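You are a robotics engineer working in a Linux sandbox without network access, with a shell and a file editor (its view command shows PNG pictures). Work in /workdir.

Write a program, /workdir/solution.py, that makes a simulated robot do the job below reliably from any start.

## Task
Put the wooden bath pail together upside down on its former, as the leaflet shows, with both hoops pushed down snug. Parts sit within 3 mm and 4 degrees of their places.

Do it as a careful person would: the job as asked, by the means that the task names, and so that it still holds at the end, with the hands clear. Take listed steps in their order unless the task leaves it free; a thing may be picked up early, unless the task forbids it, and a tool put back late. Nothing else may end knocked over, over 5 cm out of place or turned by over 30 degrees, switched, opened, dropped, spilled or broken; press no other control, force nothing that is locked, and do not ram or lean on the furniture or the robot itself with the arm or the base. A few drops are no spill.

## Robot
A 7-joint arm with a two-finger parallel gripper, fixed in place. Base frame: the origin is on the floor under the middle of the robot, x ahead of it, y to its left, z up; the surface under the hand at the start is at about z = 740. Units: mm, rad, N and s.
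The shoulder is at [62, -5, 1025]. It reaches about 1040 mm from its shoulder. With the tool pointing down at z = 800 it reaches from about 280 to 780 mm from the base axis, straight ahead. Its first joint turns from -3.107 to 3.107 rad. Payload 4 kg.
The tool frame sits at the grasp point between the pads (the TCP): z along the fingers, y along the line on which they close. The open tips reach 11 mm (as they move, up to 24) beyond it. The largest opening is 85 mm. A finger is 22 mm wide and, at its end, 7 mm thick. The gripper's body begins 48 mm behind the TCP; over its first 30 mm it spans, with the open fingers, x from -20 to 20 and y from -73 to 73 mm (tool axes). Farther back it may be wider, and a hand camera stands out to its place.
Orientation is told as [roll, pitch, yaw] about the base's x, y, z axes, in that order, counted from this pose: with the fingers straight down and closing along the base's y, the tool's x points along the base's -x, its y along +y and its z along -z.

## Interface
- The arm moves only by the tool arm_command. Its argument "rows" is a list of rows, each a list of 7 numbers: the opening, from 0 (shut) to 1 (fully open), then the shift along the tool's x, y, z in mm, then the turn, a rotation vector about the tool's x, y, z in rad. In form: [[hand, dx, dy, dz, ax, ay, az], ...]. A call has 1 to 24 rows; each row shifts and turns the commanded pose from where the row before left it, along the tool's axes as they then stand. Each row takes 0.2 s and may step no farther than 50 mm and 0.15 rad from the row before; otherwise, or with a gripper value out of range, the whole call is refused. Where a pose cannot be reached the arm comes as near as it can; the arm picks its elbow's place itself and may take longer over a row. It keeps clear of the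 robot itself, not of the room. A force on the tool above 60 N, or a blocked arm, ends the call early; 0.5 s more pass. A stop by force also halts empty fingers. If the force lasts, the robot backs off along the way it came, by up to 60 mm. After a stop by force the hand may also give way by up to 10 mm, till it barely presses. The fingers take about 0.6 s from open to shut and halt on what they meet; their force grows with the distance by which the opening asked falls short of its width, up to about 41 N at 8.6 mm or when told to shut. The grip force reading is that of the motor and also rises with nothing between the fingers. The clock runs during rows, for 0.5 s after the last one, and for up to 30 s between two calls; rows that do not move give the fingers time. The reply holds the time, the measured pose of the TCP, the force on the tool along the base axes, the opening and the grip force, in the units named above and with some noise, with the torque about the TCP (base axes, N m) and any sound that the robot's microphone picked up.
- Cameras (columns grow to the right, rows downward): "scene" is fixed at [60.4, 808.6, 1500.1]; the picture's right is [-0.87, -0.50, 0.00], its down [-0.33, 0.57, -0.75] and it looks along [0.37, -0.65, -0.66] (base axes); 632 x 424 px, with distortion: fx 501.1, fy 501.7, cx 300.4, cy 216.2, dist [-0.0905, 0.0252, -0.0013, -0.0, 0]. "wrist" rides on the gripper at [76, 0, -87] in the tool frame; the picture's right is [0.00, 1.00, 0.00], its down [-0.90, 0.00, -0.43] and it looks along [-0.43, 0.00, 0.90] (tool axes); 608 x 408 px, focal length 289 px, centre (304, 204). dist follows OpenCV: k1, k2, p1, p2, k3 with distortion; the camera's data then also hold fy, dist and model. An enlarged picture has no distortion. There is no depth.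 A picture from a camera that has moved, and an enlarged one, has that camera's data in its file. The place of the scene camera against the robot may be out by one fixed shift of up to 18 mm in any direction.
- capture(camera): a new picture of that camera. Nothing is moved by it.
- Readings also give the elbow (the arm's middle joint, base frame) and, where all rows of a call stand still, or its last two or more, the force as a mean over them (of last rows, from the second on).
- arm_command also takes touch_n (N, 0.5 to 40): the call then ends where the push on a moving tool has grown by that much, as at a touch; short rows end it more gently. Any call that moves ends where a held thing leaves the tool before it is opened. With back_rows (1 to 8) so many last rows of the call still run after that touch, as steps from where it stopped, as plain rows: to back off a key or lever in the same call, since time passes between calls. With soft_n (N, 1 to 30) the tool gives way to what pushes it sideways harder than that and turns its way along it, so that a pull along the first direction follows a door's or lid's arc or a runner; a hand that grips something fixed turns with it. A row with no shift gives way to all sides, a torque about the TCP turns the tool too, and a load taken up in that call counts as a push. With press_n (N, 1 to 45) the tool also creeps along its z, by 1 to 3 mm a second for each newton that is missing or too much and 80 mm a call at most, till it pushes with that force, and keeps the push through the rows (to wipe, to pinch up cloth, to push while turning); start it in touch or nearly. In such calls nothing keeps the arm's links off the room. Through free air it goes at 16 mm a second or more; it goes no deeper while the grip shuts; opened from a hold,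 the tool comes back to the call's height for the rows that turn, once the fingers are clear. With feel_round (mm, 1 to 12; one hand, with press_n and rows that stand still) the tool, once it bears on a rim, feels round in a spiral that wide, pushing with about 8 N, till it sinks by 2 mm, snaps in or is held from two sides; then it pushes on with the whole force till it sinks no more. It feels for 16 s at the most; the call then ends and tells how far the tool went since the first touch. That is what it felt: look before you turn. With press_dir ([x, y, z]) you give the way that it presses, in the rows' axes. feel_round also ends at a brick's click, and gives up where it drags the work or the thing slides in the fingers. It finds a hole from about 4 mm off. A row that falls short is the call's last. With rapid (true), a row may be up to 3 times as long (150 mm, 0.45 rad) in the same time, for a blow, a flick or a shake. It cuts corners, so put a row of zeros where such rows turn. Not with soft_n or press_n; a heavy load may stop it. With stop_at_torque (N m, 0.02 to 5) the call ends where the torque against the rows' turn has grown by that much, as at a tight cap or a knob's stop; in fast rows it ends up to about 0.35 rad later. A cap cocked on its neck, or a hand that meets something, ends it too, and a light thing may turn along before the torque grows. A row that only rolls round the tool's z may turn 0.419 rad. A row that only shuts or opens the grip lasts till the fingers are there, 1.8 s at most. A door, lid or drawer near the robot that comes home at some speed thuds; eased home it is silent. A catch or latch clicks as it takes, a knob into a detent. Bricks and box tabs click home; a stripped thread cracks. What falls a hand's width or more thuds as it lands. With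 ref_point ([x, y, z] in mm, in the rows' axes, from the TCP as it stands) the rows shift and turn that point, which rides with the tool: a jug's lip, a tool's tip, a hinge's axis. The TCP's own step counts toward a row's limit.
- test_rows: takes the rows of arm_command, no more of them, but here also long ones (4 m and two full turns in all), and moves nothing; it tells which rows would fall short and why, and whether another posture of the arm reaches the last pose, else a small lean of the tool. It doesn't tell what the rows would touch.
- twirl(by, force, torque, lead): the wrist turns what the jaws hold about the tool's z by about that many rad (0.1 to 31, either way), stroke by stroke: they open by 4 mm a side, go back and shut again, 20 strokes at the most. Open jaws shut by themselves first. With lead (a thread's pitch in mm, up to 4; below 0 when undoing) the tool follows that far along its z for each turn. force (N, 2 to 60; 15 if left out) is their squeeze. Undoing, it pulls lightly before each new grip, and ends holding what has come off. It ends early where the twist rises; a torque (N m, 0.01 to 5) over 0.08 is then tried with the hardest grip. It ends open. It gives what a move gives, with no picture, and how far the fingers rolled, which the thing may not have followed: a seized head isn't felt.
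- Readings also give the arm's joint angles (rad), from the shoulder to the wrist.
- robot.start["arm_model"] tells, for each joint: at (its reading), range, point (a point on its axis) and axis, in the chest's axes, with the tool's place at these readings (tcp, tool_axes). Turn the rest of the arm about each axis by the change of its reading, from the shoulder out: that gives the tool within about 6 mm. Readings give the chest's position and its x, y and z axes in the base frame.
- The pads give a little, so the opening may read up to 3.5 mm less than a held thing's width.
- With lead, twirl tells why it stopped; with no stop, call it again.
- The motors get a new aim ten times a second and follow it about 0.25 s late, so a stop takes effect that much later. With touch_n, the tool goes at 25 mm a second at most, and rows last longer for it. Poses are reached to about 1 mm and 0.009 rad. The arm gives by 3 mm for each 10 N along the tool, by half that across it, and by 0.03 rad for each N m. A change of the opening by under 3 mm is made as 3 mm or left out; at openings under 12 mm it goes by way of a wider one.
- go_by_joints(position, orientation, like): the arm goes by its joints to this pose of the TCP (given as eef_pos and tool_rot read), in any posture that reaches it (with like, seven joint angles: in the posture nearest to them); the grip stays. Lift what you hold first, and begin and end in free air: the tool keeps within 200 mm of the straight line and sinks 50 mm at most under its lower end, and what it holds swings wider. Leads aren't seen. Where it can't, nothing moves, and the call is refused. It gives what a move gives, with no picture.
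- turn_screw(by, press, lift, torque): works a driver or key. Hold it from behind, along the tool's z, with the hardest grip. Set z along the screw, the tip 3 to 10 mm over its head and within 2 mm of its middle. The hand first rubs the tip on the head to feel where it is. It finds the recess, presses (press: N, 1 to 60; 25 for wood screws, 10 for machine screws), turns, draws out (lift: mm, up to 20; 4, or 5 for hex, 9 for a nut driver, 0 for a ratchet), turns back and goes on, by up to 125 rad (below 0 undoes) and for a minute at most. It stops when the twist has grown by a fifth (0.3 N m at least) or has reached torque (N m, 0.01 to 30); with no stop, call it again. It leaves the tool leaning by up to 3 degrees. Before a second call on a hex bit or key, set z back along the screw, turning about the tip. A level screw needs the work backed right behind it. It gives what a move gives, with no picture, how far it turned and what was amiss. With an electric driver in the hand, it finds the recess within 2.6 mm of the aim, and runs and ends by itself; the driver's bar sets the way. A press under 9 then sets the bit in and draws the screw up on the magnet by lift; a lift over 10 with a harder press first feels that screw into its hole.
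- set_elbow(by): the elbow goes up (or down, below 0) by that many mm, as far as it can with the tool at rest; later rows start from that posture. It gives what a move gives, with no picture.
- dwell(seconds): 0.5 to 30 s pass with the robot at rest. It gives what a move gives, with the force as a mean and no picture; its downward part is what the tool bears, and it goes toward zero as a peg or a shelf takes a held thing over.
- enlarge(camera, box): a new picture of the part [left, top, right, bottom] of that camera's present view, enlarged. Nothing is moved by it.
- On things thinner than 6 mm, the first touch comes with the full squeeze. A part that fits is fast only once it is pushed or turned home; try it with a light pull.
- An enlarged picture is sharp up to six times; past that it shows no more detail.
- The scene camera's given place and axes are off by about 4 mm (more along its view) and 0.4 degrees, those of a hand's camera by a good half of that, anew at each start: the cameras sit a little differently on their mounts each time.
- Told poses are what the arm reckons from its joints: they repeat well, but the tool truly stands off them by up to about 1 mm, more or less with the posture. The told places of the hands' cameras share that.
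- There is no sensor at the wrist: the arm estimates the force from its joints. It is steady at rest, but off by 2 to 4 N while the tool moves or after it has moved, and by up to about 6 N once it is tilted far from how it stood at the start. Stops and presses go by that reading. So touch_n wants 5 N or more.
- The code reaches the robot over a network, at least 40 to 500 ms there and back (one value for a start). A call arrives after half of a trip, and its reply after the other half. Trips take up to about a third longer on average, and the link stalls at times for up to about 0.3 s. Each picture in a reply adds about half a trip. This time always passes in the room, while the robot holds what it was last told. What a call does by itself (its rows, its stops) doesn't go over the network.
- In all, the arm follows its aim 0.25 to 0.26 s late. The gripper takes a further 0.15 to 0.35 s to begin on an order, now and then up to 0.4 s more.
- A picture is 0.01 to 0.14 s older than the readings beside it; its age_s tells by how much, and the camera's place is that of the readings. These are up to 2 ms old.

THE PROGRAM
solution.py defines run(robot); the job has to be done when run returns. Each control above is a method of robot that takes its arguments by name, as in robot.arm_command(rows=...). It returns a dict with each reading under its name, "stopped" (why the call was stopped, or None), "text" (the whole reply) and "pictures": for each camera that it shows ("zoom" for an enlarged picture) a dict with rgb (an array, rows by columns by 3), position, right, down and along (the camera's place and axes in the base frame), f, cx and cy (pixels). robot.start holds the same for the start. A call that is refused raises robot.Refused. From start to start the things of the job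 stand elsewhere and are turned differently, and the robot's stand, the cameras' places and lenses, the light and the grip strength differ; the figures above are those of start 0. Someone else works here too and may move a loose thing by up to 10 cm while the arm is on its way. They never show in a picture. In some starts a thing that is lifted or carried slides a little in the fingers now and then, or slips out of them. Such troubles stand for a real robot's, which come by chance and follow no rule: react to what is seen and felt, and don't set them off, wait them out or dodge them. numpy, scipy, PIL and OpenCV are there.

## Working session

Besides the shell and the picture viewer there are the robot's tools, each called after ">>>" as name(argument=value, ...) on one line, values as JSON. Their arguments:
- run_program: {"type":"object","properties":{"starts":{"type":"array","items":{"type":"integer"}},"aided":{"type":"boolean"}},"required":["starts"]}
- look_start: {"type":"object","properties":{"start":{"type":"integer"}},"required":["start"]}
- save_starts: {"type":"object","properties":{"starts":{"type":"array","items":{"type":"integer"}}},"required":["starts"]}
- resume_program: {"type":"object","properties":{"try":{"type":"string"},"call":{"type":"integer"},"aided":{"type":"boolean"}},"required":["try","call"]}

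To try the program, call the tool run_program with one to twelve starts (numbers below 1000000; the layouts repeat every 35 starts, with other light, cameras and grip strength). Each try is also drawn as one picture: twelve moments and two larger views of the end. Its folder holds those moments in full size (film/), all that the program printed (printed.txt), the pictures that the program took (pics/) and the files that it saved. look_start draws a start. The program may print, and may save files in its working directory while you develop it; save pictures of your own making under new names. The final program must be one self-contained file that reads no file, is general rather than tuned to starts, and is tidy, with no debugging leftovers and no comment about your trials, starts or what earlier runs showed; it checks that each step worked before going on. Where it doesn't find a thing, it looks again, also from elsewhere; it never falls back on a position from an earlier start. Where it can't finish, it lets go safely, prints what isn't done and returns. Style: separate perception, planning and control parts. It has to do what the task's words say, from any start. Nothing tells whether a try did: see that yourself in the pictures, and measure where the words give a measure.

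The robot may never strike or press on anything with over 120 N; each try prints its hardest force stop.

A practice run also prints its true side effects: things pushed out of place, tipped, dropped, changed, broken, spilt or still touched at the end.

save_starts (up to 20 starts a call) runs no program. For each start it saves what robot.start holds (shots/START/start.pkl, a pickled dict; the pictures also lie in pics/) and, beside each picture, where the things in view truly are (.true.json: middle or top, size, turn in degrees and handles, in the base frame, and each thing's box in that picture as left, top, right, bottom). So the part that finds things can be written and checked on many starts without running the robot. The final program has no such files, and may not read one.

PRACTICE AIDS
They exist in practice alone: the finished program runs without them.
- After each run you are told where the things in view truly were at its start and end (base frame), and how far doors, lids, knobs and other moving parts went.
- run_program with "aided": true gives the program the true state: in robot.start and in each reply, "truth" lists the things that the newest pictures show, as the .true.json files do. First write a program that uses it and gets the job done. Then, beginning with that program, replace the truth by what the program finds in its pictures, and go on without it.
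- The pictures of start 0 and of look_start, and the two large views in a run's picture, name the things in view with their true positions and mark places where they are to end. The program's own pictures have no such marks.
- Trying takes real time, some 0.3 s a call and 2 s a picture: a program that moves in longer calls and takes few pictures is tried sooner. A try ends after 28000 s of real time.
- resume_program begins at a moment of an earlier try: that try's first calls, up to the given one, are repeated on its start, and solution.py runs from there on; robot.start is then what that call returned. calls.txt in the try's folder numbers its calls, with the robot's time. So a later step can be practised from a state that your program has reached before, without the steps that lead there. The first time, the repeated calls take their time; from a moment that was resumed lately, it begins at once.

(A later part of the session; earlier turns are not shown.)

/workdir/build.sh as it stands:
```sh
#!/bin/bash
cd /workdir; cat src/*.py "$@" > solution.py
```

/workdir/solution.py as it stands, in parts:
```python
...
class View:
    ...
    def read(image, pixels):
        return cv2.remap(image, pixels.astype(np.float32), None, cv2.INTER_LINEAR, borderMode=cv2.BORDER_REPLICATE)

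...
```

```bash
cd /workdir && cat src/g_arm.py; dev/tr.sh runs/050_start1065 470 620 200
```

```text
# =============================================================================================
# Control
# =============================================================================================

ROW_TIME, ROWS_PER_CALL = 0.2, 24
FAST, CARRY, STEADY, SLOW = 240.0, 180.0, 110.0, 35.0     # mm/s


class Arm:
    """Moves the tool by poses in the base frame and keeps track of the commanded pose."""

    def __init__(self, robot):
        self.robot = robot
        self.reading = robot.start
        self.kin = Kinematics(robot.start)
        self.aim = self.pose
        self.opening = float(min(self.width, MAX_OPENING))

    @property
    def pose(self):
        turn = Rotation.from_euler("xyz", self.reading["tool_rot"]).as_matrix()
        return Pose(self.reading["eef_pos"], turn @ TOOL_DOWN)

    width = property(lambda self: self.reading["grip_width"])
    force = property(lambda self: np.array(self.reading["contact_force"]))
    joints = property(lambda self: np.array(self.reading["joint angles"]))

    def send(self, poses, **options):
        """Runs one row to each pose. Returns why the motion stopped early, or None."""
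        for first in range(0, len(poses), ROWS_PER_CALL):
            rows, aim = [], self.aim
            for pose in poses[first:first + ROWS_PER_CALL]:
                step = aim.inv() @ pose
                rows.append([self.opening / MAX_OPENING, *map(float, step.p), *map(float, rotvec(step.R))])
                aim = pose
            try:
                self.reading = self.robot.arm_command(rows=rows, **options)
            except self.robot.Refused as refusal:
                return f"refused: {refusal}"
            stopped = self.reading["stopped"]
            distance, angle = aim.gap(self.pose)
            if not stopped and (distance > 12 or angle > 0.08):
                stopped = "fell short"
            self.aim = self.pose if stopped else aim
            if stopped:
                return stopped
        return None

    def move(self, *legs, **options):
        """Runs legs one after another; each is a speed followed by the poses to go through."""
        rows, start = [], self.aim
        for speed, *targets in legs:
            poses = [start, *targets]
            gaps = np.array([a.gap(b) for a, b in zip(poses, targets)])
            lengths = np.max(gaps / [ROW_TIME * speed, min(0.14, speed / 800)], 1) + 1e-6
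            marks = np.r_[0, np.cumsum(lengths)]
            for mark in np.linspace(0, marks[-1], int(np.ceil(marks[-1])) + 1)[1:]:
                k = min(np.searchsorted(marks, mark), len(targets)) - 1
                rows.append(poses[k].towards(poses[k + 1], (mark - marks[k]) / lengths[k]))
            start = poses[-1]
        return self.send(rows, **options)

    def settle(self):
        """At rest in free air: draws the aim towards the measured pose, as the rows' small errors add up."""
        self.aim = self.aim.towards(self.pose, 0.6)

    def grip(self, opening, wait=4):
        """Sets the jaws' opening and gives them time."""
        self.opening = float(np.clip(opening, 0, MAX_OPENING))
        if self.send([self.aim] * wait):
            self.send([self.aim] * wait)

    def raise_elbow(self):
        """Brings the elbow back on top when it has wandered to one side."""
        if abs(self.joints[2]) > 0.7:
            with suppress(self.robot.Refused):
                self.reading = self.robot.set_elbow(by=150)
                self.aim = self.pose

    def untwist(self):
        """Goes by the joints to the usual posture, if the shoulder is turned away from the tool."""
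        for reach in (370, 450, 320):
            if abs(wrap(self.joints[0] - bearing(self.aim.p))) > 1.3:
                target = Pose(reach * unit(self.aim.p * [1, 1, 0]) + (TABLE_Z + 380) * Z, TOOL_DOWN)
                self.go_by_joints(target, self.kin.follow([[target]])[0][0, 0])

    def go_by_joints(self, target, joints):
        orientation = Rotation.from_matrix(target.R @ TOOL_DOWN.T).as_euler("xyz")
        try:
            self.reading = self.robot.go_by_joints(
                position=target.p.tolist(), orientation=orientation.tolist(), like=joints.tolist())
        except self.robot.Refused:
            return "refused"
        self.aim = self.pose if self.reading["stopped"] else target
        return self.reading["stopped"]


class Setback(Exception):
    """A step did not go as it should."""


@dataclass
class Load:
    """A held thing: its pose in the tool's frame, the grip that took it and from where, and what the jaws read."""
    thing: Thing
    grip: Grip
    origin: Pose
    width: float
    setbacks: int = 0


class Hand:
    """Travels clear of things, takes hold and lets go, and takes pictures with the wrist camera."""

    def __init__(self, robot, world):
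        self.robot, self.world, self.arm = robot, world, Arm(robot)
        self.planner = Planner(self.arm.kin, world, lambda: self.arm.joints)
        self.camera = Camera(robot.start["pictures"]["wrist"], self.arm.pose)
        self.load = None
        self.goal = self.arm.pose       # of the way that was last taken

    @property
    def body(self):
        """Points all over the hand and its load, in the tool's frame."""
        if self.load is None:
            return hand_points(round(self.arm.opening))
        thing = self.load.thing
        return np.vstack([hand_points(round(self.load.width)), thing.pose.apply(thing.shape.skin)])

    @property
    def held(self):
        """The load where it is now."""
        return self.load.thing.at(self.arm.pose @ self.load.thing.pose)

    def raised(self, tool):
        return self.arm.kin.raised(tool, self.body, CRUISE)

    def check(self, stopped):
        """Raises a setback if the load is gone or the motion stopped early."""
        load = self.load
        if load and (self.arm.width < max(load.width - 2.5, 0.4 * load.width) or "left the tool" in (stopped or "")):
            self.load = None
            raise Setback(f"the {load.thing.shape.name} slipped out of the fingers")
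        if stopped:
            raise Setback(stopped)

    def move(self, *legs, **options):
        self.check(self.arm.move(*legs, **options))

    def ease_to(self, goal, touch=13):
        """Goes slowly to the goal or to a touch. The force reading can jump as the arm sets off, so only
        a second stop counts."""
        for _ in range(2):
            stopped = self.arm.move((SLOW, goal), (SLOW, goal), touch_n=touch)
            self.check(stopped if stopped and "force" not in stopped else None)
            if not stopped or self.arm.pose.gap(goal)[0] < 1:
                break

    def travel(self, way):
        """Goes over the things to the way's first pose, and comes to rest there. A load is kept low."""
        arm, body, first = self.arm, self.body, way.poses[0]
        self.goal = way.goal
        if arm.aim.apply(body)[:, 2].min() > CRUISE - 10:
            arm.raise_elbow()
        high, joints = self.planner.transit(arm.aim, way, body)
        low = self.load and self.planner.carrying(arm.aim, way, body, self.load.thing)
        up, *swing, over = low or high
        speed = CARRY if self.load else FAST
        stopped = arm.move((speed, up), (speed, up), (speed, *swing), (speed, over), (speed, first), (speed, first))
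        if stopped == "fell short" and (low or arm.pose.apply(body)[:, 2].min() > CRUISE - 10):
            stopped = (arm.move((speed, self.raised(arm.aim).shifted(60 * Z)))
                       or arm.go_by_joints(high[-1].shifted(60 * Z), joints)
                       or arm.move((speed, first), (speed, first)))
        self.check(stopped)
        arm.settle()

    def descend(self, way, early=3.5):
        """Goes from the way's first pose to its goal, at last by feel. It may land so much early."""
        free = way.poses[1:way.felt]
        self.move((STEADY, *free), (STEADY, free[-1]))
        self.arm.settle()
        for pose in way.poses[way.felt:]:
            self.ease_to(pose)
            off = self.arm.pose.p - pose.p
            if np.hypot(*off[:2]) > 3 or abs(off[2]) > early:
                raise Setback("something is in the way")

    def picture(self, points):
        """A view from where the hand is, enlarged to the points."""
        box = self.camera.box_around(points, self.arm.pose)
        if box[2] - box[0] < 0.9 * self.camera.size[0]:
            picture = self.robot.enlarge(camera="wrist", box=box)["pictures"]["zoom"]
        else:
            picture = self.robot.capture(camera="wrist")["pictures"]["wrist"]
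        return View(picture, self.camera, self.arm.width)

    def look(self, target, radius, distance, count, steep=deg(28), leans=(0, 0.5, 1, 1.45)):
        """Views of the surroundings of the target from several sides. A load is not tilted for them."""
        target, views = np.array(target, float), []
        ring = np.vstack([target + radius * heading(deg(np.arange(0, 360, 30))) + up * Z for up in (-35, 35)])
        if not self.load:
            self.arm.opening = MAX_OPENING
        for away in distance + np.array([0, 45, 90, 180]):
            if self.load:
                tools = [self.raised(self.camera.aimed(rot(Z * yaw) @ self.arm.aim.R, target, away))
                         for yaw in deg(np.arange(-40, 41, 20))]
            else:
                tools = viewpoints(self.camera, target, away, steep * np.array(leans))
            for way in self.planner.looks(tools, self.camera, self.body, count - len(views), steep):
                self.travel(way)
                views.append(self.picture(ring))
                views[-1].load = [self.held] if self.load else []
            if len(views) == count:
                break
        if not views:
            raise Setback("there is no place to look from")
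        return views

    def take(self, thing, grip, shift):
        """Goes in from the way's first pose, corrected by shift, and grips and lifts the thing."""
        first, before, goal = [shift @ pose for pose in grip.way.poses]
        self.descend(Way([first, before, goal.shifted(-grip.sink * Z)]))
        held = grip.held.shifted(-goal.local(self.arm.pose.p) * [1, 0, 1])
        for opening in grip.closing:
            self.arm.grip(opening)
        if not max(grip.width - 3.5, 1.2) < self.arm.width < grip.width + 2.5:
            self.release(grip.opening, before)
            raise Setback(f"the jaws missed the {thing.shape.name}")
        self.world.forget(thing)
        self.load = Load(thing.at(held), grip, shift @ thing.pose, self.arm.width)
        self.lift(goal)

    def lift(self, tool):
        """Lifts the load off from this pose. A stave or hoop is taken in from the table's edge."""
        clear, load = tool.shifted(14 * Z), self.load.thing
        if load.shape is BOTTOM:
            return self.move((SLOW, clear))
        way = self.planner.lifting(tool, load.pose, self.body)
        inside, low = way.poses if way else (clear, clear)
        self.move((SLOW, clear), (STEADY, low), (STEADY, low), (STEADY, inside))

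    def release(self, opening, *back):
        """Opens the jaws, backs off through the poses and rises."""
        self.load = None
        self.arm.grip(opening)
        self.move((2 * SLOW, *back), (STEADY, self.raised(back[-1])))

    def put_back(self):
        """Lowers the load to where it was taken, as far as it goes, and lets go of it."""
        load = self.load
        goal = load.origin.shifted(Z) @ load.thing.pose.inv()
        way = lowering_way(goal)
        way.joints = load.grip.way.joints
        self.travel(way)
        self.ease_to(goal)
        self.world.put(self.held)
        first, before = [self.arm.aim @ load.grip.way.goal.inv() @ pose for pose in load.grip.way.poses[:2]]
        self.release(load.grip.opening, before, first)awk: fatal: cannot open file `/workdir/runs/runs/050_start1065/trace.txt' for reading: No such file or directory
```

```bash
cd /workdir && cat dev/tr.sh; awk '$1>=470 && $1<=625' runs/050_start1065/trace.txt | cut -c1-200
```

```text
#!/bin/bash
# tr.sh run t0 t1 [width] : compact trace
awk -v a=$2 -v b=$3 '$1>=a && $1<=b' /workdir/runs/$1/trace.txt | grep -v "set_elbow\|  former d" | sed -E 's/ +/ /g; s/\[ /[/g; s/ \]/]/g; s/\. / /g; s/\.\]/]/g; s/ cpu[0-9]+//; s/stave\[/[/' | cut -c1-${4:-125}
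478   inhand stave[584.6 475.4 847.4] t0.3 s0.85 y7 d [-0.1 -0.2  1.3] [-0.1  0.  -0.1]
485   ease None [ 0.  -0.4  0.1] F [-3.7  0.1 -0.1]
486   ease None [0.2 0.4 0.2] F [-3.6  0.9  0. ]
488   ease None [0.2 0.1 0.2] F [-3.7  3.4 -0.1]
488   put stave[579.9 474.6 796.9] t0.6 s0.85 y7
490   SETBACK fell short
490 == recover call 296 pic 81 cpu33
491 == check_boards call 297 pic 81 cpu33
491 == overview call 297 pic 81 cpu33
507   former d[ 0.1 -0. ] s0.52
507   put hoop board[ 658.6 -226.3  746. ] t0.0 s0.63
507   put rack[651.3 377.3 746. ] t0.0 s0.43
507 == review call 305 pic 85 cpu34
507    set_elbow [0.31, 0.39, 0.76, 1.23, -0.09, 1.56, -1.17] -> [0.152, 0.353, 0.496, 1.218, 0.014, 1.553, -1.257]
521   put rack[651.3 377.3 746. ] t0.0 s0.43
521   put stave[579.8 473.4 796.7] t0.1 s0.83 y7
521 == move_stave call 312 pic 88 cpu34
521    set_elbow [0.18, 0.58, -0.72, 1.39, 0.18, 0.97, 1.81] -> [0.412, 0.503, -0.304, 1.395, -0.124, 0.969, 2.039]
527   confirm stave[580.4 473.4 796.7] t0.4 s0.83 y7 d [ 0.6 -0.  -0. ]
527   take open30 w9.3 cost0.2 z [   9.    1. -100.] at [-4.3  0.  64.4]
530   ease None [-0.4 -0.   0.5] F [ 0.  -0.3  0.7]
534   holding 9.2 9.2
534 == set_stave_down call 319 pic 89 cpu34
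542   inhand stave[603.  145.7 831.5] t0.6 s0.81 y127 d [-0.1 -0.1  1.1] [-0.1 -0.1  0. ]
542   former d[0.2 0.5] s0.68
550   ease None [-0.   1.2  0.8] F [ 0.4 -1.1  1.6]
551   ease None [-0.   0.5  0.2] F [-0.5 -2.  -0.1]
552   ease None [-0.3  0.5 -0.3] F [ 0.  -1.7  0.7]
552   put stave[627.2  -7.7 808. ] t0.8 s0.81 r78.9 y-121
558   put stave[627.2  -8.4 807.8] t0.3 s0.85 r79.5 y-122
558 == look_ring_over call 334 pic 93 cpu35
558 == review call 334 pic 93 cpu35
573   put stave[675.6 -19.8 807.8] t0.2 s0.85 r79.3 y-84
573   put stave[721.   -1.8 808.2] t1.6 s0.85 r80.3 y-49
573   put stave[746.1  40.9 807.6] t0.4 s0.85 r79.4 y-14
573   put stave[741.9  89.5 807.8] t0.3 s0.89 r79.0 y23
573   put stave[709.2 127.1 807.6] t0.4 s0.87 r78.9 y60
573   put stave[661.6 137.9 807.6] t0.2 s0.89 r78.9 y95
573   put stave[616.4 118.6 807.5] t0.1 s0.84 r79.2 y131
573   put stave[591.2  78.1 807.5] t0.2 s0.81 r79.9 y166
573   put stave[594.7  28.9 807.7] t1.0 s0.79 r80.2 y-157
573   put stave[627.6  -8.  807.7] t0.8 s0.90 r78.9 y-122
573 == take_round call 342 pic 97 cpu36
573 == locate call 342 pic 97 cpu36
585   put thin hoop[726.6 356.5 746.2] t0.3 s0.81
589   confirm thin hoop[726.3 356.4 746.2] t0.2 s0.81 d [-0.2 -0.1  0. ]
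589   take open22 w3.5 cost0.8 z [  -6.   -7. -100.] at [-61.5 -61.5  26.9]
592   ease None [ 0.1  0.7 -0.1] F [ 0.1 -2.4  1.2]
598   SETBACK the jaws missed the thin hoop
598 == recover call 355 pic 101 cpu37
599 == check_boards call 356 pic 101 cpu37
599 == overview call 356 pic 101 cpu37
612   former d[-0.1 -0.3] s0.50
612   put hoop board[ 658.6 -226.3  746. ] t0.0 s0.63
612   put rack[651.3 377.3 746. ] t0.0 s0.43
612 == look_ring_over call 364 pic 105 cpu38
612 == review call 364 pic 105 cpu38
```

```bash
cd /workdir && ./build.sh && python -c "import ast,sys; ast.parse(open('solution.py').read())" && grep -n "open(\|pickle\|imwrite\|trace\|truth" solution.py; grep -n "#" solution.py | cut -c1-170; python -m pyflakes solution.py 2>&1 | head
```

```text
17:# =============================================================================================
18:# Geometry
19:# =============================================================================================
260:# =============================================================================================
261:# The kit of parts and the robot's hand
262:# =============================================================================================
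265:BOARD = 6.0                     # thickness of the boards that the parts lie on
266:SLOPE = np.tan(deg(5))          # of the former, the staves and the hoops
270:# The former's origin is in the middle of it, level with the floor of the groove for the staves.
275:# Its side has slight ridges, one of them at this angle to the grain on its top. With the staves' middles on ridges,
276:# snug hoops sit as high as the leaflet shows them; otherwise they sink deeper.
284:# A stave's x points out of the pail and its z to the narrow end; the pail's axis is at -STAVE_RADIUS.
288:HELD_STAVE = Shape("stave", [STAVE_WALL], least=20)         # in the fingers, its short edges tell the most
292:# A hoop's origin is level with its lower edge. HOOP_SEATS holds that edge's height on the former when snug.
296:PAIL_RADIUS = 88.9              # at the foot of the staves, when a hoop has drawn them together
298:# The rack's origin is in the middle of its board's upper face. Staves lean on the tall rails.
307:# The leaflet stands in the background, which begins so far behind the former. Only a flat stave can lie under it.
343:# =============================================================================================
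344:# Perception: pictures
345:# =============================================================================================
355:        self.board_hue = None       # as this camera shows it in this light; pale wood is yellower
390:        self.load = []          # what the fingers held, where it hides other things
489:# =============================================================================================
490:# Perception: fitting known shapes to the edges in pictures
491:# =============================================================================================
493:FREE = (30, 30, 30, 0.5, 0.5, 0.5)          # how far a guess may be off: mm along and rad about three axes
497:FAR, NEAR = (7, 5, 3.5, 2.5, 1.5, 1, 0.7), (2.5, 1.5, 1, 0.7)       # mm within which edges are sought, turn by turn
562:# =============================================================================================
563:# Perception: finding things
564:# =============================================================================================
566:# The support from which a fit is believed.
897:FIRST_PLACE = deg(-90)          # the ring of staves begins on the side away from the rack
905:        self.phase = FIRST_PLACE    # the bearing of the first stave's place from the former's middle
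1000:# =============================================================================================
1001:# Planning: the arm
1002:# =============================================================================================
1115:# =============================================================================================
1116:# Planning: the grips and ways that there are for each part
1117:# =============================================================================================
1119:CRUISE = TABLE_Z + 145          # what hangs no lower than this passes over all the parts
1120:WELL_INSIDE = 150.0             # what falls so far in from the boards' front stays on the table
1121:BESIDE_FORMER = 135.0           # a stave nearer than this to the former's middle may be in the way
1130:    felt: int = 2               # the first of the poses that are gone to by feel
1143:    closing: tuple = (0,)       # the openings asked for, one after another
1144:    sink: float = 0.0           # how far the fingertips are pressed on the board
1207:# The bottom is taken by its rim where that overhangs, and slid to the former's middle afterwards.
1249:# A stave goes on the former held by its faces at the narrow end. One that lies is first
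1250:# taken by its edges and stood against a rail of the rack.
1389:# A hoop is taken by its wall, let go round the staves' ends and pushed down with a corner of the shut fingers.
1429:# =============================================================================================
1430:# Planning: choosing among them
1431:# =============================================================================================
1438:        self.mishaps = []       # the goals of ways that went wrong; their like is tried last
1439:        self.drags = []         # where staves have been dragged from, each with the slide that was tried
1517:        gap = 16 if load.shape is STAVE else 40     # the wide parts may sag or turn in the fingers
1645:# =============================================================================================
1646:# Control
1647:# =============================================================================================
1650:FAST, CARRY, STEADY, SLOW = 240.0, 180.0, 110.0, 35.0     # mm/s
1764:        self.goal = self.arm.pose       # of the way that was last taken
1905:# =============================================================================================
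1906:# The job: keeping track of the things
1907:# =============================================================================================
1909:TABLE_MIDDLE, TABLE_HALF = np.array([580.0, 80.0]), np.array([280.0, 560.0])    # where things are sought
1924:        self.searches = 0       # for staves, one after another
1925:        self.unfound = 0        # how many staves the last search left missing
1926:        self.fresh = []         # the staves that have just been seen from close by
1927:        self.doubts = []        # places where staves may no longer be as believed
1928:        self.surprised = False  # whether something was not where it was believed to be, since the boards were checked
2135:# =============================================================================================
2136:# The job: its steps and their order
2137:# =============================================================================================
2149:        self.ring_seen = False      # whether all the staves have been looked over on the former
2182:    # The bottom
2209:    # The staves
2274:    # The hoops
2310:    # Deciding
python3.13: No module named pyflakes
```

```bash
cd /workdir && awk '$1>=625 && $1<=700' runs/050_start1065/trace.txt | grep -v "put stave" | cut -c1-200; sed -n 350,357p runs/050_start1065/calls.txt | cut -c1-300; sed -n 1,16p solution.py
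```

```text
628 == take_round call 372 pic 109 cpu39
628 == locate call 372 pic 109 cpu39
640   put thin hoop[675.  410.1 746. ] t0.0 s0.75
653   put thin hoop[674.8 410.4 746.3] t0.1 s0.82
653 == check_boards call 384 pic 115 cpu41
653 == overview call 384 pic 115 cpu41
653    set_elbow [1.03, 0.96, 0.84, 0.91, -0.5, 1.25, -2.5] -> [0.86, 0.887, 0.356, 0.897, -0.075, 1.197, -2.714]
669   former d[0.4 0.1] s0.55
669   put hoop board[ 658.6 -226.3  746. ] t0.0 s0.63
669   put rack[651.3 377.3 746. ] t0.0 s0.43
669 == take_round call 393 pic 119 cpu42
669 == locate call 393 pic 119 cpu42
682   put thin hoop[674.7 410.3 746.4] t0.1 s0.81
687   confirm thin hoop[674.7 410.1 746.4] t0.1 s0.81 d [-0.  -0.2 -0. ]
687   take open22 w3.5 cost0.6 z [  -4.   -7. -100.] at [-43.5 -75.4  26.9]
690   ease None [ 0.1  0.5 -0.1] F [-0.1 -3.1  1.1]
694   holding 4.0 4.0
694 == lay_hoop call 405 pic 123 cpu43
698   inhand thin hoop[668.6  58.7 901.7] t0.4 s0.66 d [-0.4 -0.   1.9] [ 0.   0.2 -0. ]
698   former d[0.4 0.1] s0.74
350 588.7 s enlarge
351 590.1 s arm_command
352 591.9 s arm_command
353 593.9 s arm_command
354 595.8 s arm_command
355 598.0 s arm_command
356 599.1 s arm_command
357 602.5 s arm_command
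"""Puts the wooden bath pail together upside down on its former.

The order is the leaflet's: the bottom goes on the former, ten staves go round it one beside
the other, then the thin hoop and the broad hoop are laid over them and pushed down.
Staves that lie about are first stood up in the rack. Units are mm, rad, N and s.
"""
from contextlib import suppress
from dataclasses import dataclass
from functools import cached_property, lru_cache, partial
from itertools import combinations, islice, product

import cv2
import numpy as np
from scipy.ndimage import gaussian_filter1d
from scipy.spatial.transform import Rotation
```

>>> run_program(starts=[1085,1086,1087,1088,1089,1090,1091,1092,1093,1094,1095,1096])

```text
start 1085: the program ran to its end; ended at 1033 s after 523 calls; force stops 0; side effects: none; picture: runs/051_start1085/film.png
truly, at the start (base frame, mm): pail former middle [470.0, 60.0, 789.0], turned -96.0 degrees; pail bottom middle [429.0, -194.0, 791.0], turned -91.0 degrees; pail stave middle [371.0, 489.0, 796.0], turned -173.0 degrees; pail stave middle [378.0, 427.0, 796.0], turned -173.0 degrees; pail stave middle [386.0, 364.0, 796.0], turned -173.0 degrees; pail stave middle [393.0, 301.0, 796.0], turned -173.0 degrees; pail stave middle [400.0, 239.0, 796.0], turned -173.0 degrees; pail stave middle [430.0, 496.0, 796.0], turned -173.0 degrees; pail stave middle [438.0, 434.0, 796.0], turned -173.0 degrees; pail stave middle [490.0, 470.0, 752.0], turned 112.0 degrees; pail stave middle [453.0, 309.0, 796.0], turned -173.0 degrees; pail stave middle [460.0, 246.0, 796.0], turned -173.0 degrees; thin copper hoop middle [591.0, 348.0, 752.0], turned -83.0 degrees; broad copper hoop middle [610.0, -287.0, 756.0], turned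 -158.0 degrees; stave rack middle [521.0, 380.0, 758.0], turned -83.0 degrees
truly, at the end (base frame, mm): pail former middle [470.0, 60.0, 789.0], turned -96.0 degrees; pail bottom middle [470.0, 60.0, 843.0], turned -91.0 degrees; pail stave middle [398.0, 29.0, 808.0], turned -157.0 degrees; pail stave middle [419.0, 119.0, 808.0], turned 131.0 degrees; pail stave middle [511.0, 128.0, 808.0], turned 59.0 degrees; pail stave middle [543.0, 91.0, 809.0], turned 23.0 degrees; pail stave middle [523.0, 1.0, 808.0], turned -49.0 degrees; pail stave middle [394.0, 78.0, 808.0], turned 167.0 degrees; pail stave middle [463.0, 139.0, 808.0], turned 95.0 degrees; pail stave middle [431.0, -8.0, 808.0], turned -120.0 degrees; pail stave middle [547.0, 43.0, 808.0], turned -13.0 degrees; pail stave middle [478.0, -18.0, 808.0], turned -84.0 degrees; thin copper hoop middle [470.0, 60.0, 784.0], turned -83.0 degrees; broad copper hoop middle [471.0, 60.0, 832.0], turned -102.0 degrees; stave rack middle [521.0, 380.0, 758.0], turned -83.0 degrees; hoop board middle [513.0, -240.0, 763.0], turned -91.0 degrees
Setback with the thin hoop: the jaws missed the thin hoop
Setback with the broad hoop: the broad hoop is not down yet
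The pail is together.

start 1086: the program ran to its end; ended at 1515 s after 770 calls; force stops 0; side effects: none; picture: runs/051_start1086/film.png
truly, at the start (base frame, mm): pail former middle [509.0, 164.0, 789.0], turned -91.0 degrees; pail bottom middle [462.0, -75.0, 791.0], turned -98.0 degrees; pail stave middle [369.0, 586.0, 796.0], turned 180.0 degrees; pail stave middle [516.0, 563.0, 752.0], turned -178.0 degrees; pail stave middle [369.0, 460.0, 796.0], turned 180.0 degrees; pail stave middle [369.0, 397.0, 796.0], turned 180.0 degrees; pail stave middle [369.0, 334.0, 796.0], turned 180.0 degrees; pail stave middle [429.0, 586.0, 796.0], turned 180.0 degrees; pail stave middle [429.0, 523.0, 796.0], turned 180.0 degrees; pail stave middle [429.0, 460.0, 796.0], turned 180.0 degrees; pail stave middle [429.0, 397.0, 796.0], turned 180.0 degrees; pail stave middle [429.0, 334.0, 796.0], turned 180.0 degrees; thin copper hoop middle [571.0, 420.0, 752.0], turned -90.0 degrees; broad copper hoop middle [657.0, -215.0, 756.0], turned 27.0 degrees; hoop board middle [540.0, -132.0, 763.0], turned -98.0 degrees
truly, at the end (base frame, mm): pail former middle [509.0, 164.0, 789.0], turned -91.0 degrees; pail bottom middle [509.0, 164.0, 843.0], turned -99.0 degrees; pail stave middle [511.0, 242.0, 808.0], turned 88.0 degrees; pail stave middle [433.0, 142.0, 808.0], turned -164.0 degrees; pail stave middle [435.0, 190.0, 808.0], turned 161.0 degrees; pail stave middle [585.0, 186.0, 808.0], turned 16.0 degrees; pail stave middle [554.0, 99.0, 808.0], turned -56.0 degrees; pail stave middle [557.0, 226.0, 808.0], turned 53.0 degrees; pail stave middle [461.0, 101.0, 808.0], turned -127.0 degrees; pail stave middle [464.0, 229.0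, 808.0], turned 124.0 degrees; pail stave middle [583.0, 137.0, 808.0], turned -19.0 degrees; pail stave middle [507.0, 85.0, 808.0], turned -92.0 degrees; thin copper hoop middle [509.0, 164.0, 784.0], turned -160.0 degrees; broad copper hoop middle [509.0, 164.0, 832.0], turned 156.0 degrees; hoop board middle [540.0, -132.0, 763.0], turned -98.0 degrees; stave rack middle [505.0, 460.0, 758.0], turned -90.0 degrees
Setback with the staves: the stave slipped out of the fingers
Setback with the stave: the stave slipped out of the fingers
Setback with the staves: the stave slipped out of the fingers
Setback with the stave: the stave slipped out of the fingers
Setback with the staves: the stave slipped out of the fingers
Setback with the stave: the stave slipped out of the fingers
The pail is together.

start 1087: the program ran to its end; ended at 817 s after 468 calls; force stops 0; side effects: none; picture: runs/051_start1087/film.png
truly, at the start (base frame, mm): pail former middle [469.0, 17.0, 789.0], turned -96.0 degrees; pail bottom middle [481.0, -232.0, 791.0], turned -87.0 degrees; pail stave middle [412.0, 444.0, 796.0], turned -176.0 degrees; pail stave middle [416.0, 381.0, 796.0], turned -176.0 degrees; pail stave middle [420.0, 318.0, 796.0], turned -176.0 degrees; pail stave middle [424.0, 255.0, 796.0], turned -176.0 degrees; pail stave middle [428.0, 193.0, 796.0], turned -176.0 degrees; pail stave middle [472.0, 448.0, 796.0], turned -176.0 degrees; pail stave middle [476.0, 385.0, 796.0], turned -176.0 degrees; pail stave middle [552.0, 416.0, 752.0], turned 31.0 degrees; pail stave middle [484.0, 259.0, 796.0], turned -176.0 degrees; pail stave middle [488.0, 196.0, 796.0], turned -176.0 degrees; thin copper hoop middle [624.0, 291.0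, 752.0], turned -86.0 degrees; broad copper hoop middle [667.0, -328.0, 756.0], turned 142.0 degrees; stave rack middle [556.0, 327.0, 758.0], turned -86.0 degrees
truly, at the end (base frame, mm): pail former middle [469.0, 17.0, 789.0], turned -96.0 degrees; pail bottom middle [469.0, 17.0, 843.0], turned -66.0 degrees; pail stave middle [392.0, 2.0, 808.0], turned -169.0 degrees; pail stave middle [431.0, 86.0, 808.0], turned 119.0 degrees; pail stave middle [523.0, 74.0, 808.0], turned 47.0 degrees; pail stave middle [546.0, 32.0, 808.0], turned 11.0 degrees; pail stave middle [507.0, -52.0, 808.0], turned -61.0 degrees; pail stave middle [398.0, 50.0, 808.0], turned 155.0 degrees; pail stave middle [479.0, 95.0, 808.0], turned 83.0 degrees; pail stave middle [415.0, -41.0, 808.0], turned -133.0 degrees; pail stave middle [540.0, -16.0, 808.0], turned -25.0 degrees; pail stave middle [460.0, -61.0, 808.0], turned -97.0 degrees; thin copper hoop middle [469.0, 17.0, 784.0], turned -175.0 degrees; broad copper hoop middle [469.0, 17.0, 832.0], turned -108.0 degrees; stave rack middle [556.0, 327.0, 758.0], turned -86.0 degrees; hoop board middle [568.0, -273.0, 763.0], turned -87.0 degrees
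Setback with the stave: stopped in row 1: the arm was blocked (arm near the robot's body); the commanded pose is now the measured one
The pail is together.

start 1088: the program ran to its end; ended at 974 s after 455 calls; force stops 0; side effects: none; picture: runs/051_start1088/film.png
truly, at the start (base frame, mm): pail former middle [552.0, 113.0, 789.0], turned 82.0 degrees; pail bottom middle [473.0, -145.0, 791.0], turned -89.0 degrees; pail stave middle [419.0, 536.0, 796.0], turned -180.0 degrees; pail stave middle [419.0, 473.0, 796.0], turned -180.0 degrees; pail stave middle [419.0, 410.0, 796.0], turned -180.0 degrees; pail stave middle [419.0, 347.0, 796.0], turned 180.0 degrees; pail stave middle [419.0, 284.0, 796.0], turned 180.0 degrees; pail stave middle [560.0, 563.0, 752.0], turned -39.0 degrees; pail stave middle [479.0, 473.0, 796.0], turned -180.0 degrees; pail stave middle [556.0, 484.0, 758.0], turned -103.0 degrees; pail stave middle [479.0, 347.0, 796.0], turned 180.0 degrees; pail stave middle [479.0, 284.0, 796.0], turned 180.0 degrees; thin copper hoop middle [621.0, 370.0, 752.0], turned -90.0 degrees; broad copper hoop middle [657.0, -160.0, 756.0], turned 7.0 degrees; stave rack middle [555.0, 410.0, 758.0], turned -90.0 degrees
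truly, at the end (base frame, mm): pail former middle [552.0, 113.0, 789.0], turned 82.0 degrees; pail bottom middle [552.0, 113.0, 843.0], turned -79.0 degrees; pail stave middle [475.0, 132.0, 808.0], turned 166.0 degrees; pail stave middle [501.0, 173.0, 808.0], turned 131.0 degrees; pail stave middle [594.0, 180.0, 808.0], turned 58.0 degrees; pail stave middle [625.0, 142.0, 808.0], turned 22.0 degrees; pail stave middle [602.0, 53.0, 808.0], turned -50.0 degrees; pail stave middle [510.0, 46.0, 808.0], turned -122.0 degrees; pail stave middle [547.0, 192.0, 808.0], turned 94.0 degrees; pail stave middle [479.0, 83.0, 808.0], turned -158.0 degrees; pail stave middle [628.0, 94.0, 808.0], turned -14.0 degrees; pail stave middle [557.0, 34.0, 808.0], turned -86.0 degrees; thin copper hoop middle [552.0, 113.0, 783.0], turned -130.0 degrees; broad copper hoop middle [552.0, 113.0, 832.0], turned 8.0 degrees; hoop board middle [558.0, -189.0, 763.0], turned -89.0 degrees; stave rack middle [555.0, 410.0, 758.0], turned -90.0 degrees
The pail is together.

start 1089: the program ran to its end; ended at 1456 s after 695 calls; force stops 0; side effects: none; picture: runs/051_start1089/film.png
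truly, at the start (base frame, mm): pail former middle [614.0, 114.0, 789.0], turned -97.0 degrees; pail bottom middle [531.0, -140.0, 791.0], turned -90.0 degrees; pail stave middle [473.0, 550.0, 796.0], turned 178.0 degrees; pail stave middle [471.0, 487.0, 796.0], turned 178.0 degrees; pail stave middle [469.0, 424.0, 796.0], turned 178.0 degrees; pail stave middle [467.0, 361.0, 796.0], turned 178.0 degrees; pail stave middle [465.0, 298.0, 796.0], turned 178.0 degrees; pail stave middle [533.0, 548.0, 796.0], turned 178.0 degrees; pail stave middle [606.0, 517.0, 752.0], turned -110.0 degrees; pail stave middle [529.0, 422.0, 796.0], turned 178.0 degrees; pail stave middle [527.0, 359.0, 796.0], turned 178.0 degrees; pail stave middle [525.0, 296.0, 796.0], turned 178.0 degrees; thin copper hoop middle [670.0, 378.0, 752.0], turned -92.0 degrees; broad copper hoop middle [718.0, -208.0, 756.0], turned 126.0 degrees
truly, at the end (base frame, mm): pail former middle [614.0, 114.0, 789.0], turned -97.0 degrees; pail bottom middle [614.0, 113.0, 843.0], turned -70.0 degrees; pail stave middle [573.0, 47.0, 809.0], turned -122.0 degrees; pail stave middle [563.0, 173.0, 808.0], turned 130.0 degrees; pail stave middle [608.0, 192.0, 808.0], turned 95.0 degrees; pail stave middle [687.0, 144.0, 808.0], turned 22.0 degrees; pail stave middle [666.0, 54.0, 809.0], turned -49.0 degrees; pail stave middle [538.0, 132.0, 808.0], turned 167.0 degrees; pail stave middle [541.0, 84.0, 808.0], turned -158.0 degrees; pail stave middle [655.0, 181.0, 808.0], turned 59.0 degrees; pail stave middle [691.0, 96.0, 808.0], turned -13.0 degrees; pail stave middle [621.0, 35.0, 808.0], turned -85.0 degrees; thin copper hoop middle [614.0, 113.0, 784.0], turned -92.0 degrees; broad copper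 hoop middle [614.0, 114.0, 832.0], turned -152.0 degrees; hoop board middle [615.0, -185.0, 763.0], turned -90.0 degrees; stave rack middle [605.0, 421.0, 758.0], turned -91.0 degrees
Setback with the staves: the stave slipped out of the fingers
Setback with the staves: something is in the way
Setback with the staves: something is in the way
Setback with the staves: something is in the way
Setback with the staves: something is in the way
Setback with the staves: the stave slipped out of the fingers
Setback with the stave: the stave slipped out of the fingers
The pail is together.

start 1090: the program ran to its end; ended at 1219 s after 571 calls; force stops 0; side effects: none; picture: runs/051_start1090/film.png
truly, at the start (base frame, mm): pail former middle [566.0, -4.0, 789.0], turned -91.0 degrees; pail bottom middle [485.0, -218.0, 791.0], turned -91.0 degrees; pail stave middle [419.0, 436.0, 796.0], turned -180.0 degrees; pail stave middle [419.0, 373.0, 796.0], turned -180.0 degrees; pail stave middle [419.0, 310.0, 796.0], turned -180.0 degrees; pail stave middle [419.0, 247.0, 796.0], turned -180.0 degrees; pail stave middle [419.0, 184.0, 796.0], turned -180.0 degrees; pail stave middle [564.0, 434.0, 762.0], turned 114.0 degrees; pail stave middle [479.0, 373.0, 796.0], turned -180.0 degrees; pail stave middle [479.0, 310.0, 796.0], turned -180.0 degrees; pail stave middle [544.0, 402.0, 752.0], turned -119.0 degrees; pail stave middle [582.0, 187.0, 763.0], turned -112.0 degrees; thin copper hoop middle [621.0, 270.0, 752.0], turned -90.0 degrees; broad copper hoop middle [662.0, -364.0, 756.0], turned 16.0 degrees; hoop board middle [570.0, -265.0, 763.0], turned -91.0 degrees
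truly, at the end (base frame, mm): pail former middle [566.0, -4.0, 789.0], turned -91.0 degrees; pail bottom middle [566.0, -4.0, 843.0], turned -92.0 degrees; pail stave middle [568.0, 75.0, 808.0], turned 89.0 degrees; pail stave middle [614.0, 59.0, 808.0], turned 53.0 degrees; pail stave middle [640.0, -30.0, 808.0], turned -19.0 degrees; pail stave middle [564.0, -83.0, 809.0], turned -91.0 degrees; pail stave middle [492.0, 22.0, 808.0], turned 160.0 degrees; pail stave middle [490.0, -26.0, 808.0], turned -163.0 degrees; pail stave middle [641.0, 19.0, 808.0], turned 17.0 degrees; pail stave middle [611.0, -69.0, 808.0], turned -55.0 degrees; pail stave middle [518.0, -66.0, 808.0], turned -128.0 degrees; pail stave middle [521.0, 61.0, 808.0], turned 125.0 degrees; thin copper hoop middle [566.0, -4.0, 784.0], turned -107.0 degrees; broad copper hoop middle [566.0, -4.0, 832.0], turned 96.0 degrees; stave rack middle [555.0, 310.0, 758.0], turned -90.0 degrees; hoop board middle [570.0, -265.0, 763.0], turned -91.0 degrees
Setback with the stave: the stave slipped out of the fingers
Setback with the staves: the stave slipped out of the fingers
The pail is together.

start 1091: the program ran to its end; ended at 906 s after 474 calls; force stops 0; side effects: none; picture: runs/051_start1091/film.png
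truly, at the start (base frame, mm): pail former middle [623.0, 7.0, 789.0], turned -89.0 degrees; pail bottom middle [566.0, -212.0, 791.0], turned -90.0 degrees; pail stave middle [525.0, 439.0, 796.0], turned 177.0 degrees; pail stave middle [521.0, 376.0, 796.0], turned 177.0 degrees; pail stave middle [518.0, 313.0, 796.0], turned 177.0 degrees; pail stave middle [514.0, 250.0, 796.0], turned 177.0 degrees; pail stave middle [510.0, 187.0, 796.0], turned 177.0 degrees; pail stave middle [585.0, 435.0, 796.0], turned 177.0 degrees; pail stave middle [658.0, 394.0, 752.0], turned 38.0 degrees; pail stave middle [578.0, 309.0, 796.0], turned 177.0 degrees; pail stave middle [574.0, 246.0, 796.0], turned 177.0 degrees; pail stave middle [570.0, 184.0, 796.0], turned 177.0 degrees; thin copper hoop middle [717.0, 261.0, 752.0], turned -93.0 degrees; broad copper hoop middle [730.0, -336.0, 756.0], turned -168.0 degrees; hoop board middle [651.0, -257.0, 763.0], turned -90.0 degrees
truly, at the end (base frame, mm): pail former middle [623.0, 7.0, 789.0], turned -89.0 degrees; pail bottom middle [623.0, 7.0, 843.0], turned -91.0 degrees; pail stave middle [548.0, 31.0, 808.0], turned 162.0 degrees; pail stave middle [623.0, 86.0, 808.0], turned 90.0 degrees; pail stave middle [669.0, 71.0, 808.0], turned 54.0 degrees; pail stave middle [698.0, -17.0, 808.0], turned -17.0 degrees; pail stave middle [624.0, -72.0, 808.0], turned -89.0 degrees; pail stave middle [577.0, 70.0, 808.0], turned 126.0 degrees; pail stave middle [577.0, -57.0, 808.0], turned -126.0 degrees; pail stave middle [698.0, 32.0, 808.0], turned 18.0 degrees; pail stave middle [670.0, -56.0, 808.0], turned -53.0 degrees; pail stave middle [548.0, -18.0, 808.0], turned -162.0 degrees; thin copper hoop middle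 [623.0, 7.0, 784.0], turned -125.0 degrees; broad copper hoop middle [623.0, 7.0, 832.0], turned -88.0 degrees; stave rack middle [655.0, 304.0, 758.0], turned -94.0 degrees; hoop board middle [651.0, -258.0, 763.0], turned -90.0 degrees
Setback with the stave: the stave slipped out of the fingers
The pail is together.

start 1092: the program ran to its end; ended at 891 s after 421 calls; force stops 0; side effects: none; picture: runs/051_start1092/film.png
truly, at the start (base frame, mm): pail former middle [542.0, 71.0, 789.0], turned -89.0 degrees; pail bottom middle [493.0, -171.0, 791.0], turned -96.0 degrees; pail stave middle [421.0, 490.0, 796.0], turned -178.0 degrees; pail stave middle [554.0, 470.0, 752.0], turned -152.0 degrees; pail stave middle [426.0, 364.0, 796.0], turned -178.0 degrees; pail stave middle [428.0, 301.0, 796.0], turned -178.0 degrees; pail stave middle [431.0, 238.0, 796.0], turned -178.0 degrees; pail stave middle [481.0, 492.0, 796.0], turned -178.0 degrees; pail stave middle [484.0, 429.0, 796.0], turned -178.0 degrees; pail stave middle [486.0, 366.0, 796.0], turned -178.0 degrees; pail stave middle [488.0, 303.0, 796.0], turned -178.0 degrees; pail stave middle [490.0, 240.0, 796.0], turned -178.0 degrees; thin copper hoop middle [629.0, 331.0, 752.0], turned -88.0 degrees; broad copper hoop middle [624.0, -314.0, 756.0], turned -16.0 degrees
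truly, at the end (base frame, mm): pail former middle [542.0, 71.0, 789.0], turned -89.0 degrees; pail bottom middle [541.0, 71.0, 843.0], turned -95.0 degrees; pail stave middle [467.0, 46.0, 808.0], turned -161.0 degrees; pail stave middle [496.0, 7.0, 808.0], turned -125.0 degrees; pail stave middle [541.0, 150.0, 808.0], turned 91.0 degrees; pail stave middle [616.0, 96.0, 808.0], turned 19.0 degrees; pail stave middle [589.0, 8.0, 808.0], turned -53.0 degrees; pail stave middle [466.0, 95.0, 808.0], turned 163.0 degrees; pail stave middle [494.0, 134.0, 808.0], turned 127.0 degrees; pail stave middle [587.0, 135.0, 808.0], turned 55.0 degrees; pail stave middle [617.0, 48.0, 808.0], turned -17.0 degrees; pail stave middle [543.0, -8.0, 808.0], turned -89.0 degrees; thin copper hoop middle [542.0, 71.0, 784.0], turned -98.0 degrees; broad copper hoop middle [542.0, 71.0, 832.0], turned 74.0 degrees; hoop board middle [572.0, -225.0, 763.0], turned -96.0 degrees; bath pail leaflet middle [926.0, 90.0, 873.0], turned -73.0 degrees
The pail is together.

start 1093: the program ran to its end; ended at 839 s after 417 calls; force stops 0; side effects: none; picture: runs/051_start1093/film.png
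truly, at the start (base frame, mm): pail former middle [535.0, 98.0, 789.0], turned -2.0 degrees; pail bottom middle [470.0, -120.0, 791.0], turned -90.0 degrees; pail stave middle [417.0, 539.0, 796.0], turned -177.0 degrees; pail stave middle [421.0, 476.0, 796.0], turned -177.0 degrees; pail stave middle [425.0, 413.0, 796.0], turned -177.0 degrees; pail stave middle [429.0, 350.0, 796.0], turned -177.0 degrees; pail stave middle [432.0, 287.0, 796.0], turned -177.0 degrees; pail stave middle [477.0, 543.0, 796.0], turned -177.0 degrees; pail stave middle [481.0, 480.0, 796.0], turned -177.0 degrees; pail stave middle [547.0, 521.0, 752.0], turned -11.0 degrees; pail stave middle [489.0, 354.0, 796.0], turned -177.0 degrees; pail stave middle [492.0, 291.0, 796.0], turned -177.0 degrees; thin copper hoop middle [629.0, 385.0, 752.0], turned -87.0 degrees; broad copper hoop middle [650.0, -257.0, 756.0], turned 119.0 degrees; hoop board middle [555.0, -165.0, 763.0], turned -90.0 degrees; bath pail leaflet middle [890.0, 142.0, 873.0], turned -83.0 degrees
truly, at the end (base frame, mm): pail former middle [535.0, 98.0, 789.0], turned -2.0 degrees; pail bottom middle [535.0, 98.0, 843.0], turned -70.0 degrees; pail stave middle [461.0, 70.0, 808.0], turned -159.0 degrees; pail stave middle [485.0, 159.0, 808.0], turned 130.0 degrees; pail stave middle [577.0, 165.0, 808.0], turned 57.0 degrees; pail stave middle [608.0, 127.0, 808.0], turned 21.0 degrees; pail stave middle [585.0, 38.0, 808.0], turned -50.0 degrees; pail stave middle [459.0, 118.0, 808.0], turned 166.0 degrees; pail stave middle [530.0, 177.0, 808.0], turned 94.0 degrees; pail stave middle [493.0, 32.0, 808.0], turned -122.0 degrees; pail stave middle [611.0, 79.0, 808.0], turned -14.0 degrees; pail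 stave middle [540.0, 20.0, 808.0], turned -86.0 degrees; thin copper hoop middle [535.0, 98.0, 784.0], turned -156.0 degrees; broad copper hoop middle [535.0, 98.0, 832.0], turned 88.0 degrees; stave rack middle [561.0, 421.0, 758.0], turned -87.0 degrees; hoop board middle [555.0, -165.0, 763.0], turned -90.0 degrees
The pail is together.

start 1094: the program ran to its end; ended at 946 s after 514 calls; force stops 0; side effects: none; picture: runs/051_start1094/film.png
truly, at the start (base frame, mm): pail former middle [460.0, -41.0, 789.0], turned 101.0 degrees; pail bottom middle [434.0, -299.0, 791.0], turned -88.0 degrees; pail stave middle [347.0, 391.0, 796.0], turned -176.0 degrees; pail stave middle [506.0, 310.0, 760.0], turned 154.0 degrees; pail stave middle [358.0, 228.0, 796.0], turned -178.0 degrees; pail stave middle [500.0, 405.0, 752.0], turned 114.0 degrees; pail stave middle [365.0, 140.0, 796.0], turned -176.0 degrees; pail stave middle [407.0, 395.0, 796.0], turned -176.0 degrees; pail stave middle [412.0, 333.0, 796.0], turned -176.0 degrees; pail stave middle [416.0, 270.0, 796.0], turned -176.0 degrees; pail stave middle [479.0, 204.0, 752.0], turned -94.0 degrees; pail stave middle [425.0, 144.0, 796.0], turned -176.0 degrees; thin copper hoop middle [605.0, 259.0, 752.0], turned 8.0 degrees; broad copper hoop middle [584.0, -316.0, 756.0], turned -103.0 degrees; stave rack middle [492.0, 275.0, 758.0], turned -86.0 degrees
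truly, at the end (base frame, mm): pail former middle [460.0, -41.0, 789.0], turned 101.0 degrees; pail bottom middle [460.0, -41.0, 843.0], turned -78.0 degrees; pail stave middle [416.0, 25.0, 808.0], turned 124.0 degrees; pail stave middle [386.0, -14.0, 808.0], turned 160.0 degrees; pail stave middle [536.0, -19.0, 808.0], turned 16.0 degrees; pail stave middle [384.0, -62.0, 808.0], turned -164.0 degrees; pail stave middle [504.0, -106.0, 808.0], turned -56.0 degrees; pail stave middle [463.0, 38.0, 808.0], turned 88.0 degrees; pail stave middle [509.0, 21.0, 808.0], turned 52.0 degrees; pail stave middle [534.0, -68.0, 808.0], turned -20.0 degrees; pail stave middle [412.0, -103.0, 808.0], turned -127.0 degrees; pail stave middle [457.0, -119.0, 808.0], turned -92.0 degrees; thin copper hoop middle [460.0, -41.0, 783.0], turned -42.0 degrees; broad copper hoop middle [460.0, -41.0, 831.0], turned -73.0 degrees; hoop board middle [520.0, -341.0, 763.0], turned -88.0 degrees; stave rack middle [492.0, 275.0, 758.0], turned -86.0 degrees
Setback with the broad hoop: the jaws missed the broad hoop
The pail is together.

start 1095: the program ran to its end; ended at 900 s after 496 calls; force stops 0; side effects: none; picture: runs/051_start1095/film.png
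truly, at the start (base frame, mm): pail former middle [606.0, -49.0, 789.0], turned -93.0 degrees; pail bottom middle [536.0, -319.0, 791.0], turned -89.0 degrees; pail stave middle [471.0, 415.0, 796.0], turned 178.0 degrees; pail stave middle [468.0, 352.0, 796.0], turned 178.0 degrees; pail stave middle [466.0, 289.0, 796.0], turned 178.0 degrees; pail stave middle [463.0, 226.0, 796.0], turned 178.0 degrees; pail stave middle [650.0, 165.0, 753.0], turned -179.0 degrees; pail stave middle [531.0, 412.0, 796.0], turned 178.0 degrees; pail stave middle [528.0, 349.0, 796.0], turned 178.0 degrees; pail stave middle [526.0, 286.0, 796.0], turned 178.0 degrees; pail stave middle [523.0, 223.0, 796.0], turned 178.0 degrees; pail stave middle [610.0, 105.0, 754.0], turned -124.0 degrees; thin copper hoop middle [682.0, 342.0, 752.0], turned 170.0 degrees; broad copper hoop middle [725.0, -391.0, 756.0], turned -166.0 degrees
truly, at the end (base frame, mm): pail former middle [606.0, -49.0, 789.0], turned -93.0 degrees; pail bottom middle [606.0, -49.0, 843.0], turned -79.0 degrees; pail stave middle [533.0, -20.0, 808.0], turned 159.0 degrees; pail stave middle [610.0, 30.0, 808.0], turned 87.0 degrees; pail stave middle [682.0, -28.0, 808.0], turned 15.0 degrees; pail stave middle [649.0, -115.0, 808.0], turned -57.0 degrees; pail stave middle [556.0, -110.0, 808.0], turned -129.0 degrees; pail stave middle [563.0, 17.0, 808.0], turned 123.0 degrees; pail stave middle [656.0, 12.0, 808.0], turned 51.0 degrees; pail stave middle [680.0, -77.0, 808.0], turned -21.0 degrees; pail stave middle [602.0, -127.0, 808.0], turned -93.0 degrees; pail stave middle [530.0, -69.0, 808.0], turned -165.0 degrees; thin copper hoop middle [606.0, -49.0, 784.0], turned -158.0 degrees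; broad copper hoop middle [606.0, -49.0, 832.0], turned 153.0 degrees; hoop board middle [621.0, -362.0, 763.0], turned -89.0 degrees; stave rack middle [602.0, 283.0, 758.0], turned -92.0 degrees
The pail is together.

start 1096: the program ran to its end; ended at 906 s after 465 calls; force stops 0; side effects: none; picture: runs/051_start1096/film.png
truly, at the start (base frame, mm): pail former middle [626.0, 11.0, 789.0], turned -84.0 degrees; pail bottom middle [545.0, -257.0, 791.0], turned -82.0 degrees; pail stave middle [477.0, 452.0, 796.0], turned 177.0 degrees; pail stave middle [474.0, 389.0, 796.0], turned 177.0 degrees; pail stave middle [472.0, 326.0, 796.0], turned 177.0 degrees; pail stave middle [469.0, 263.0, 796.0], turned 177.0 degrees; pail stave middle [466.0, 200.0, 796.0], turned 177.0 degrees; pail stave middle [617.0, 424.0, 752.0], turned -5.0 degrees; pail stave middle [534.0, 386.0, 796.0], turned 177.0 degrees; pail stave middle [532.0, 323.0, 796.0], turned 177.0 degrees; pail stave middle [529.0, 260.0, 796.0], turned 177.0 degrees; pail stave middle [526.0, 197.0, 796.0], turned 177.0 degrees; thin copper hoop middle [663.0, 263.0, 752.0], turned -176.0 degrees; broad copper hoop middle [722.0, -250.0, 756.0], turned -163.0 degrees
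truly, at the end (base frame, mm): pail former middle [626.0, 11.0, 789.0], turned -84.0 degrees; pail bottom middle [626.0, 11.0, 843.0], turned -62.0 degrees; pail stave middle [549.0, 28.0, 808.0], turned 167.0 degrees; pail stave middle [554.0, -20.0, 808.0], turned -157.0 degrees; pail stave middle [619.0, 89.0, 808.0], turned 95.0 degrees; pail stave middle [699.0, 42.0, 808.0], turned 23.0 degrees; pail stave middle [678.0, -48.0, 808.0], turned -48.0 degrees; pail stave middle [586.0, -57.0, 808.0], turned -121.0 degrees; pail stave middle [574.0, 70.0, 808.0], turned 131.0 degrees; pail stave middle [667.0, 78.0, 808.0], turned 59.0 degrees; pail stave middle [703.0, -7.0, 808.0], turned -13.0 degrees; pail stave middle [634.0, -68.0, 808.0], turned -85.0 degrees; thin copper hoop middle [626.0, 11.0, 784.0], turned 99.0 degrees; broad copper hoop middle [626.0, 11.0, 833.0], turned -94.0 degrees; hoop board middle [635.0, -290.0, 763.0], turned -82.0 degrees; stave rack middle [608.0, 320.0, 758.0], turned -92.0 degrees
Setback with the staves: the stave slipped out of the fingers
Setback with the staves: the stave slipped out of the fingers
The pail is together.
```

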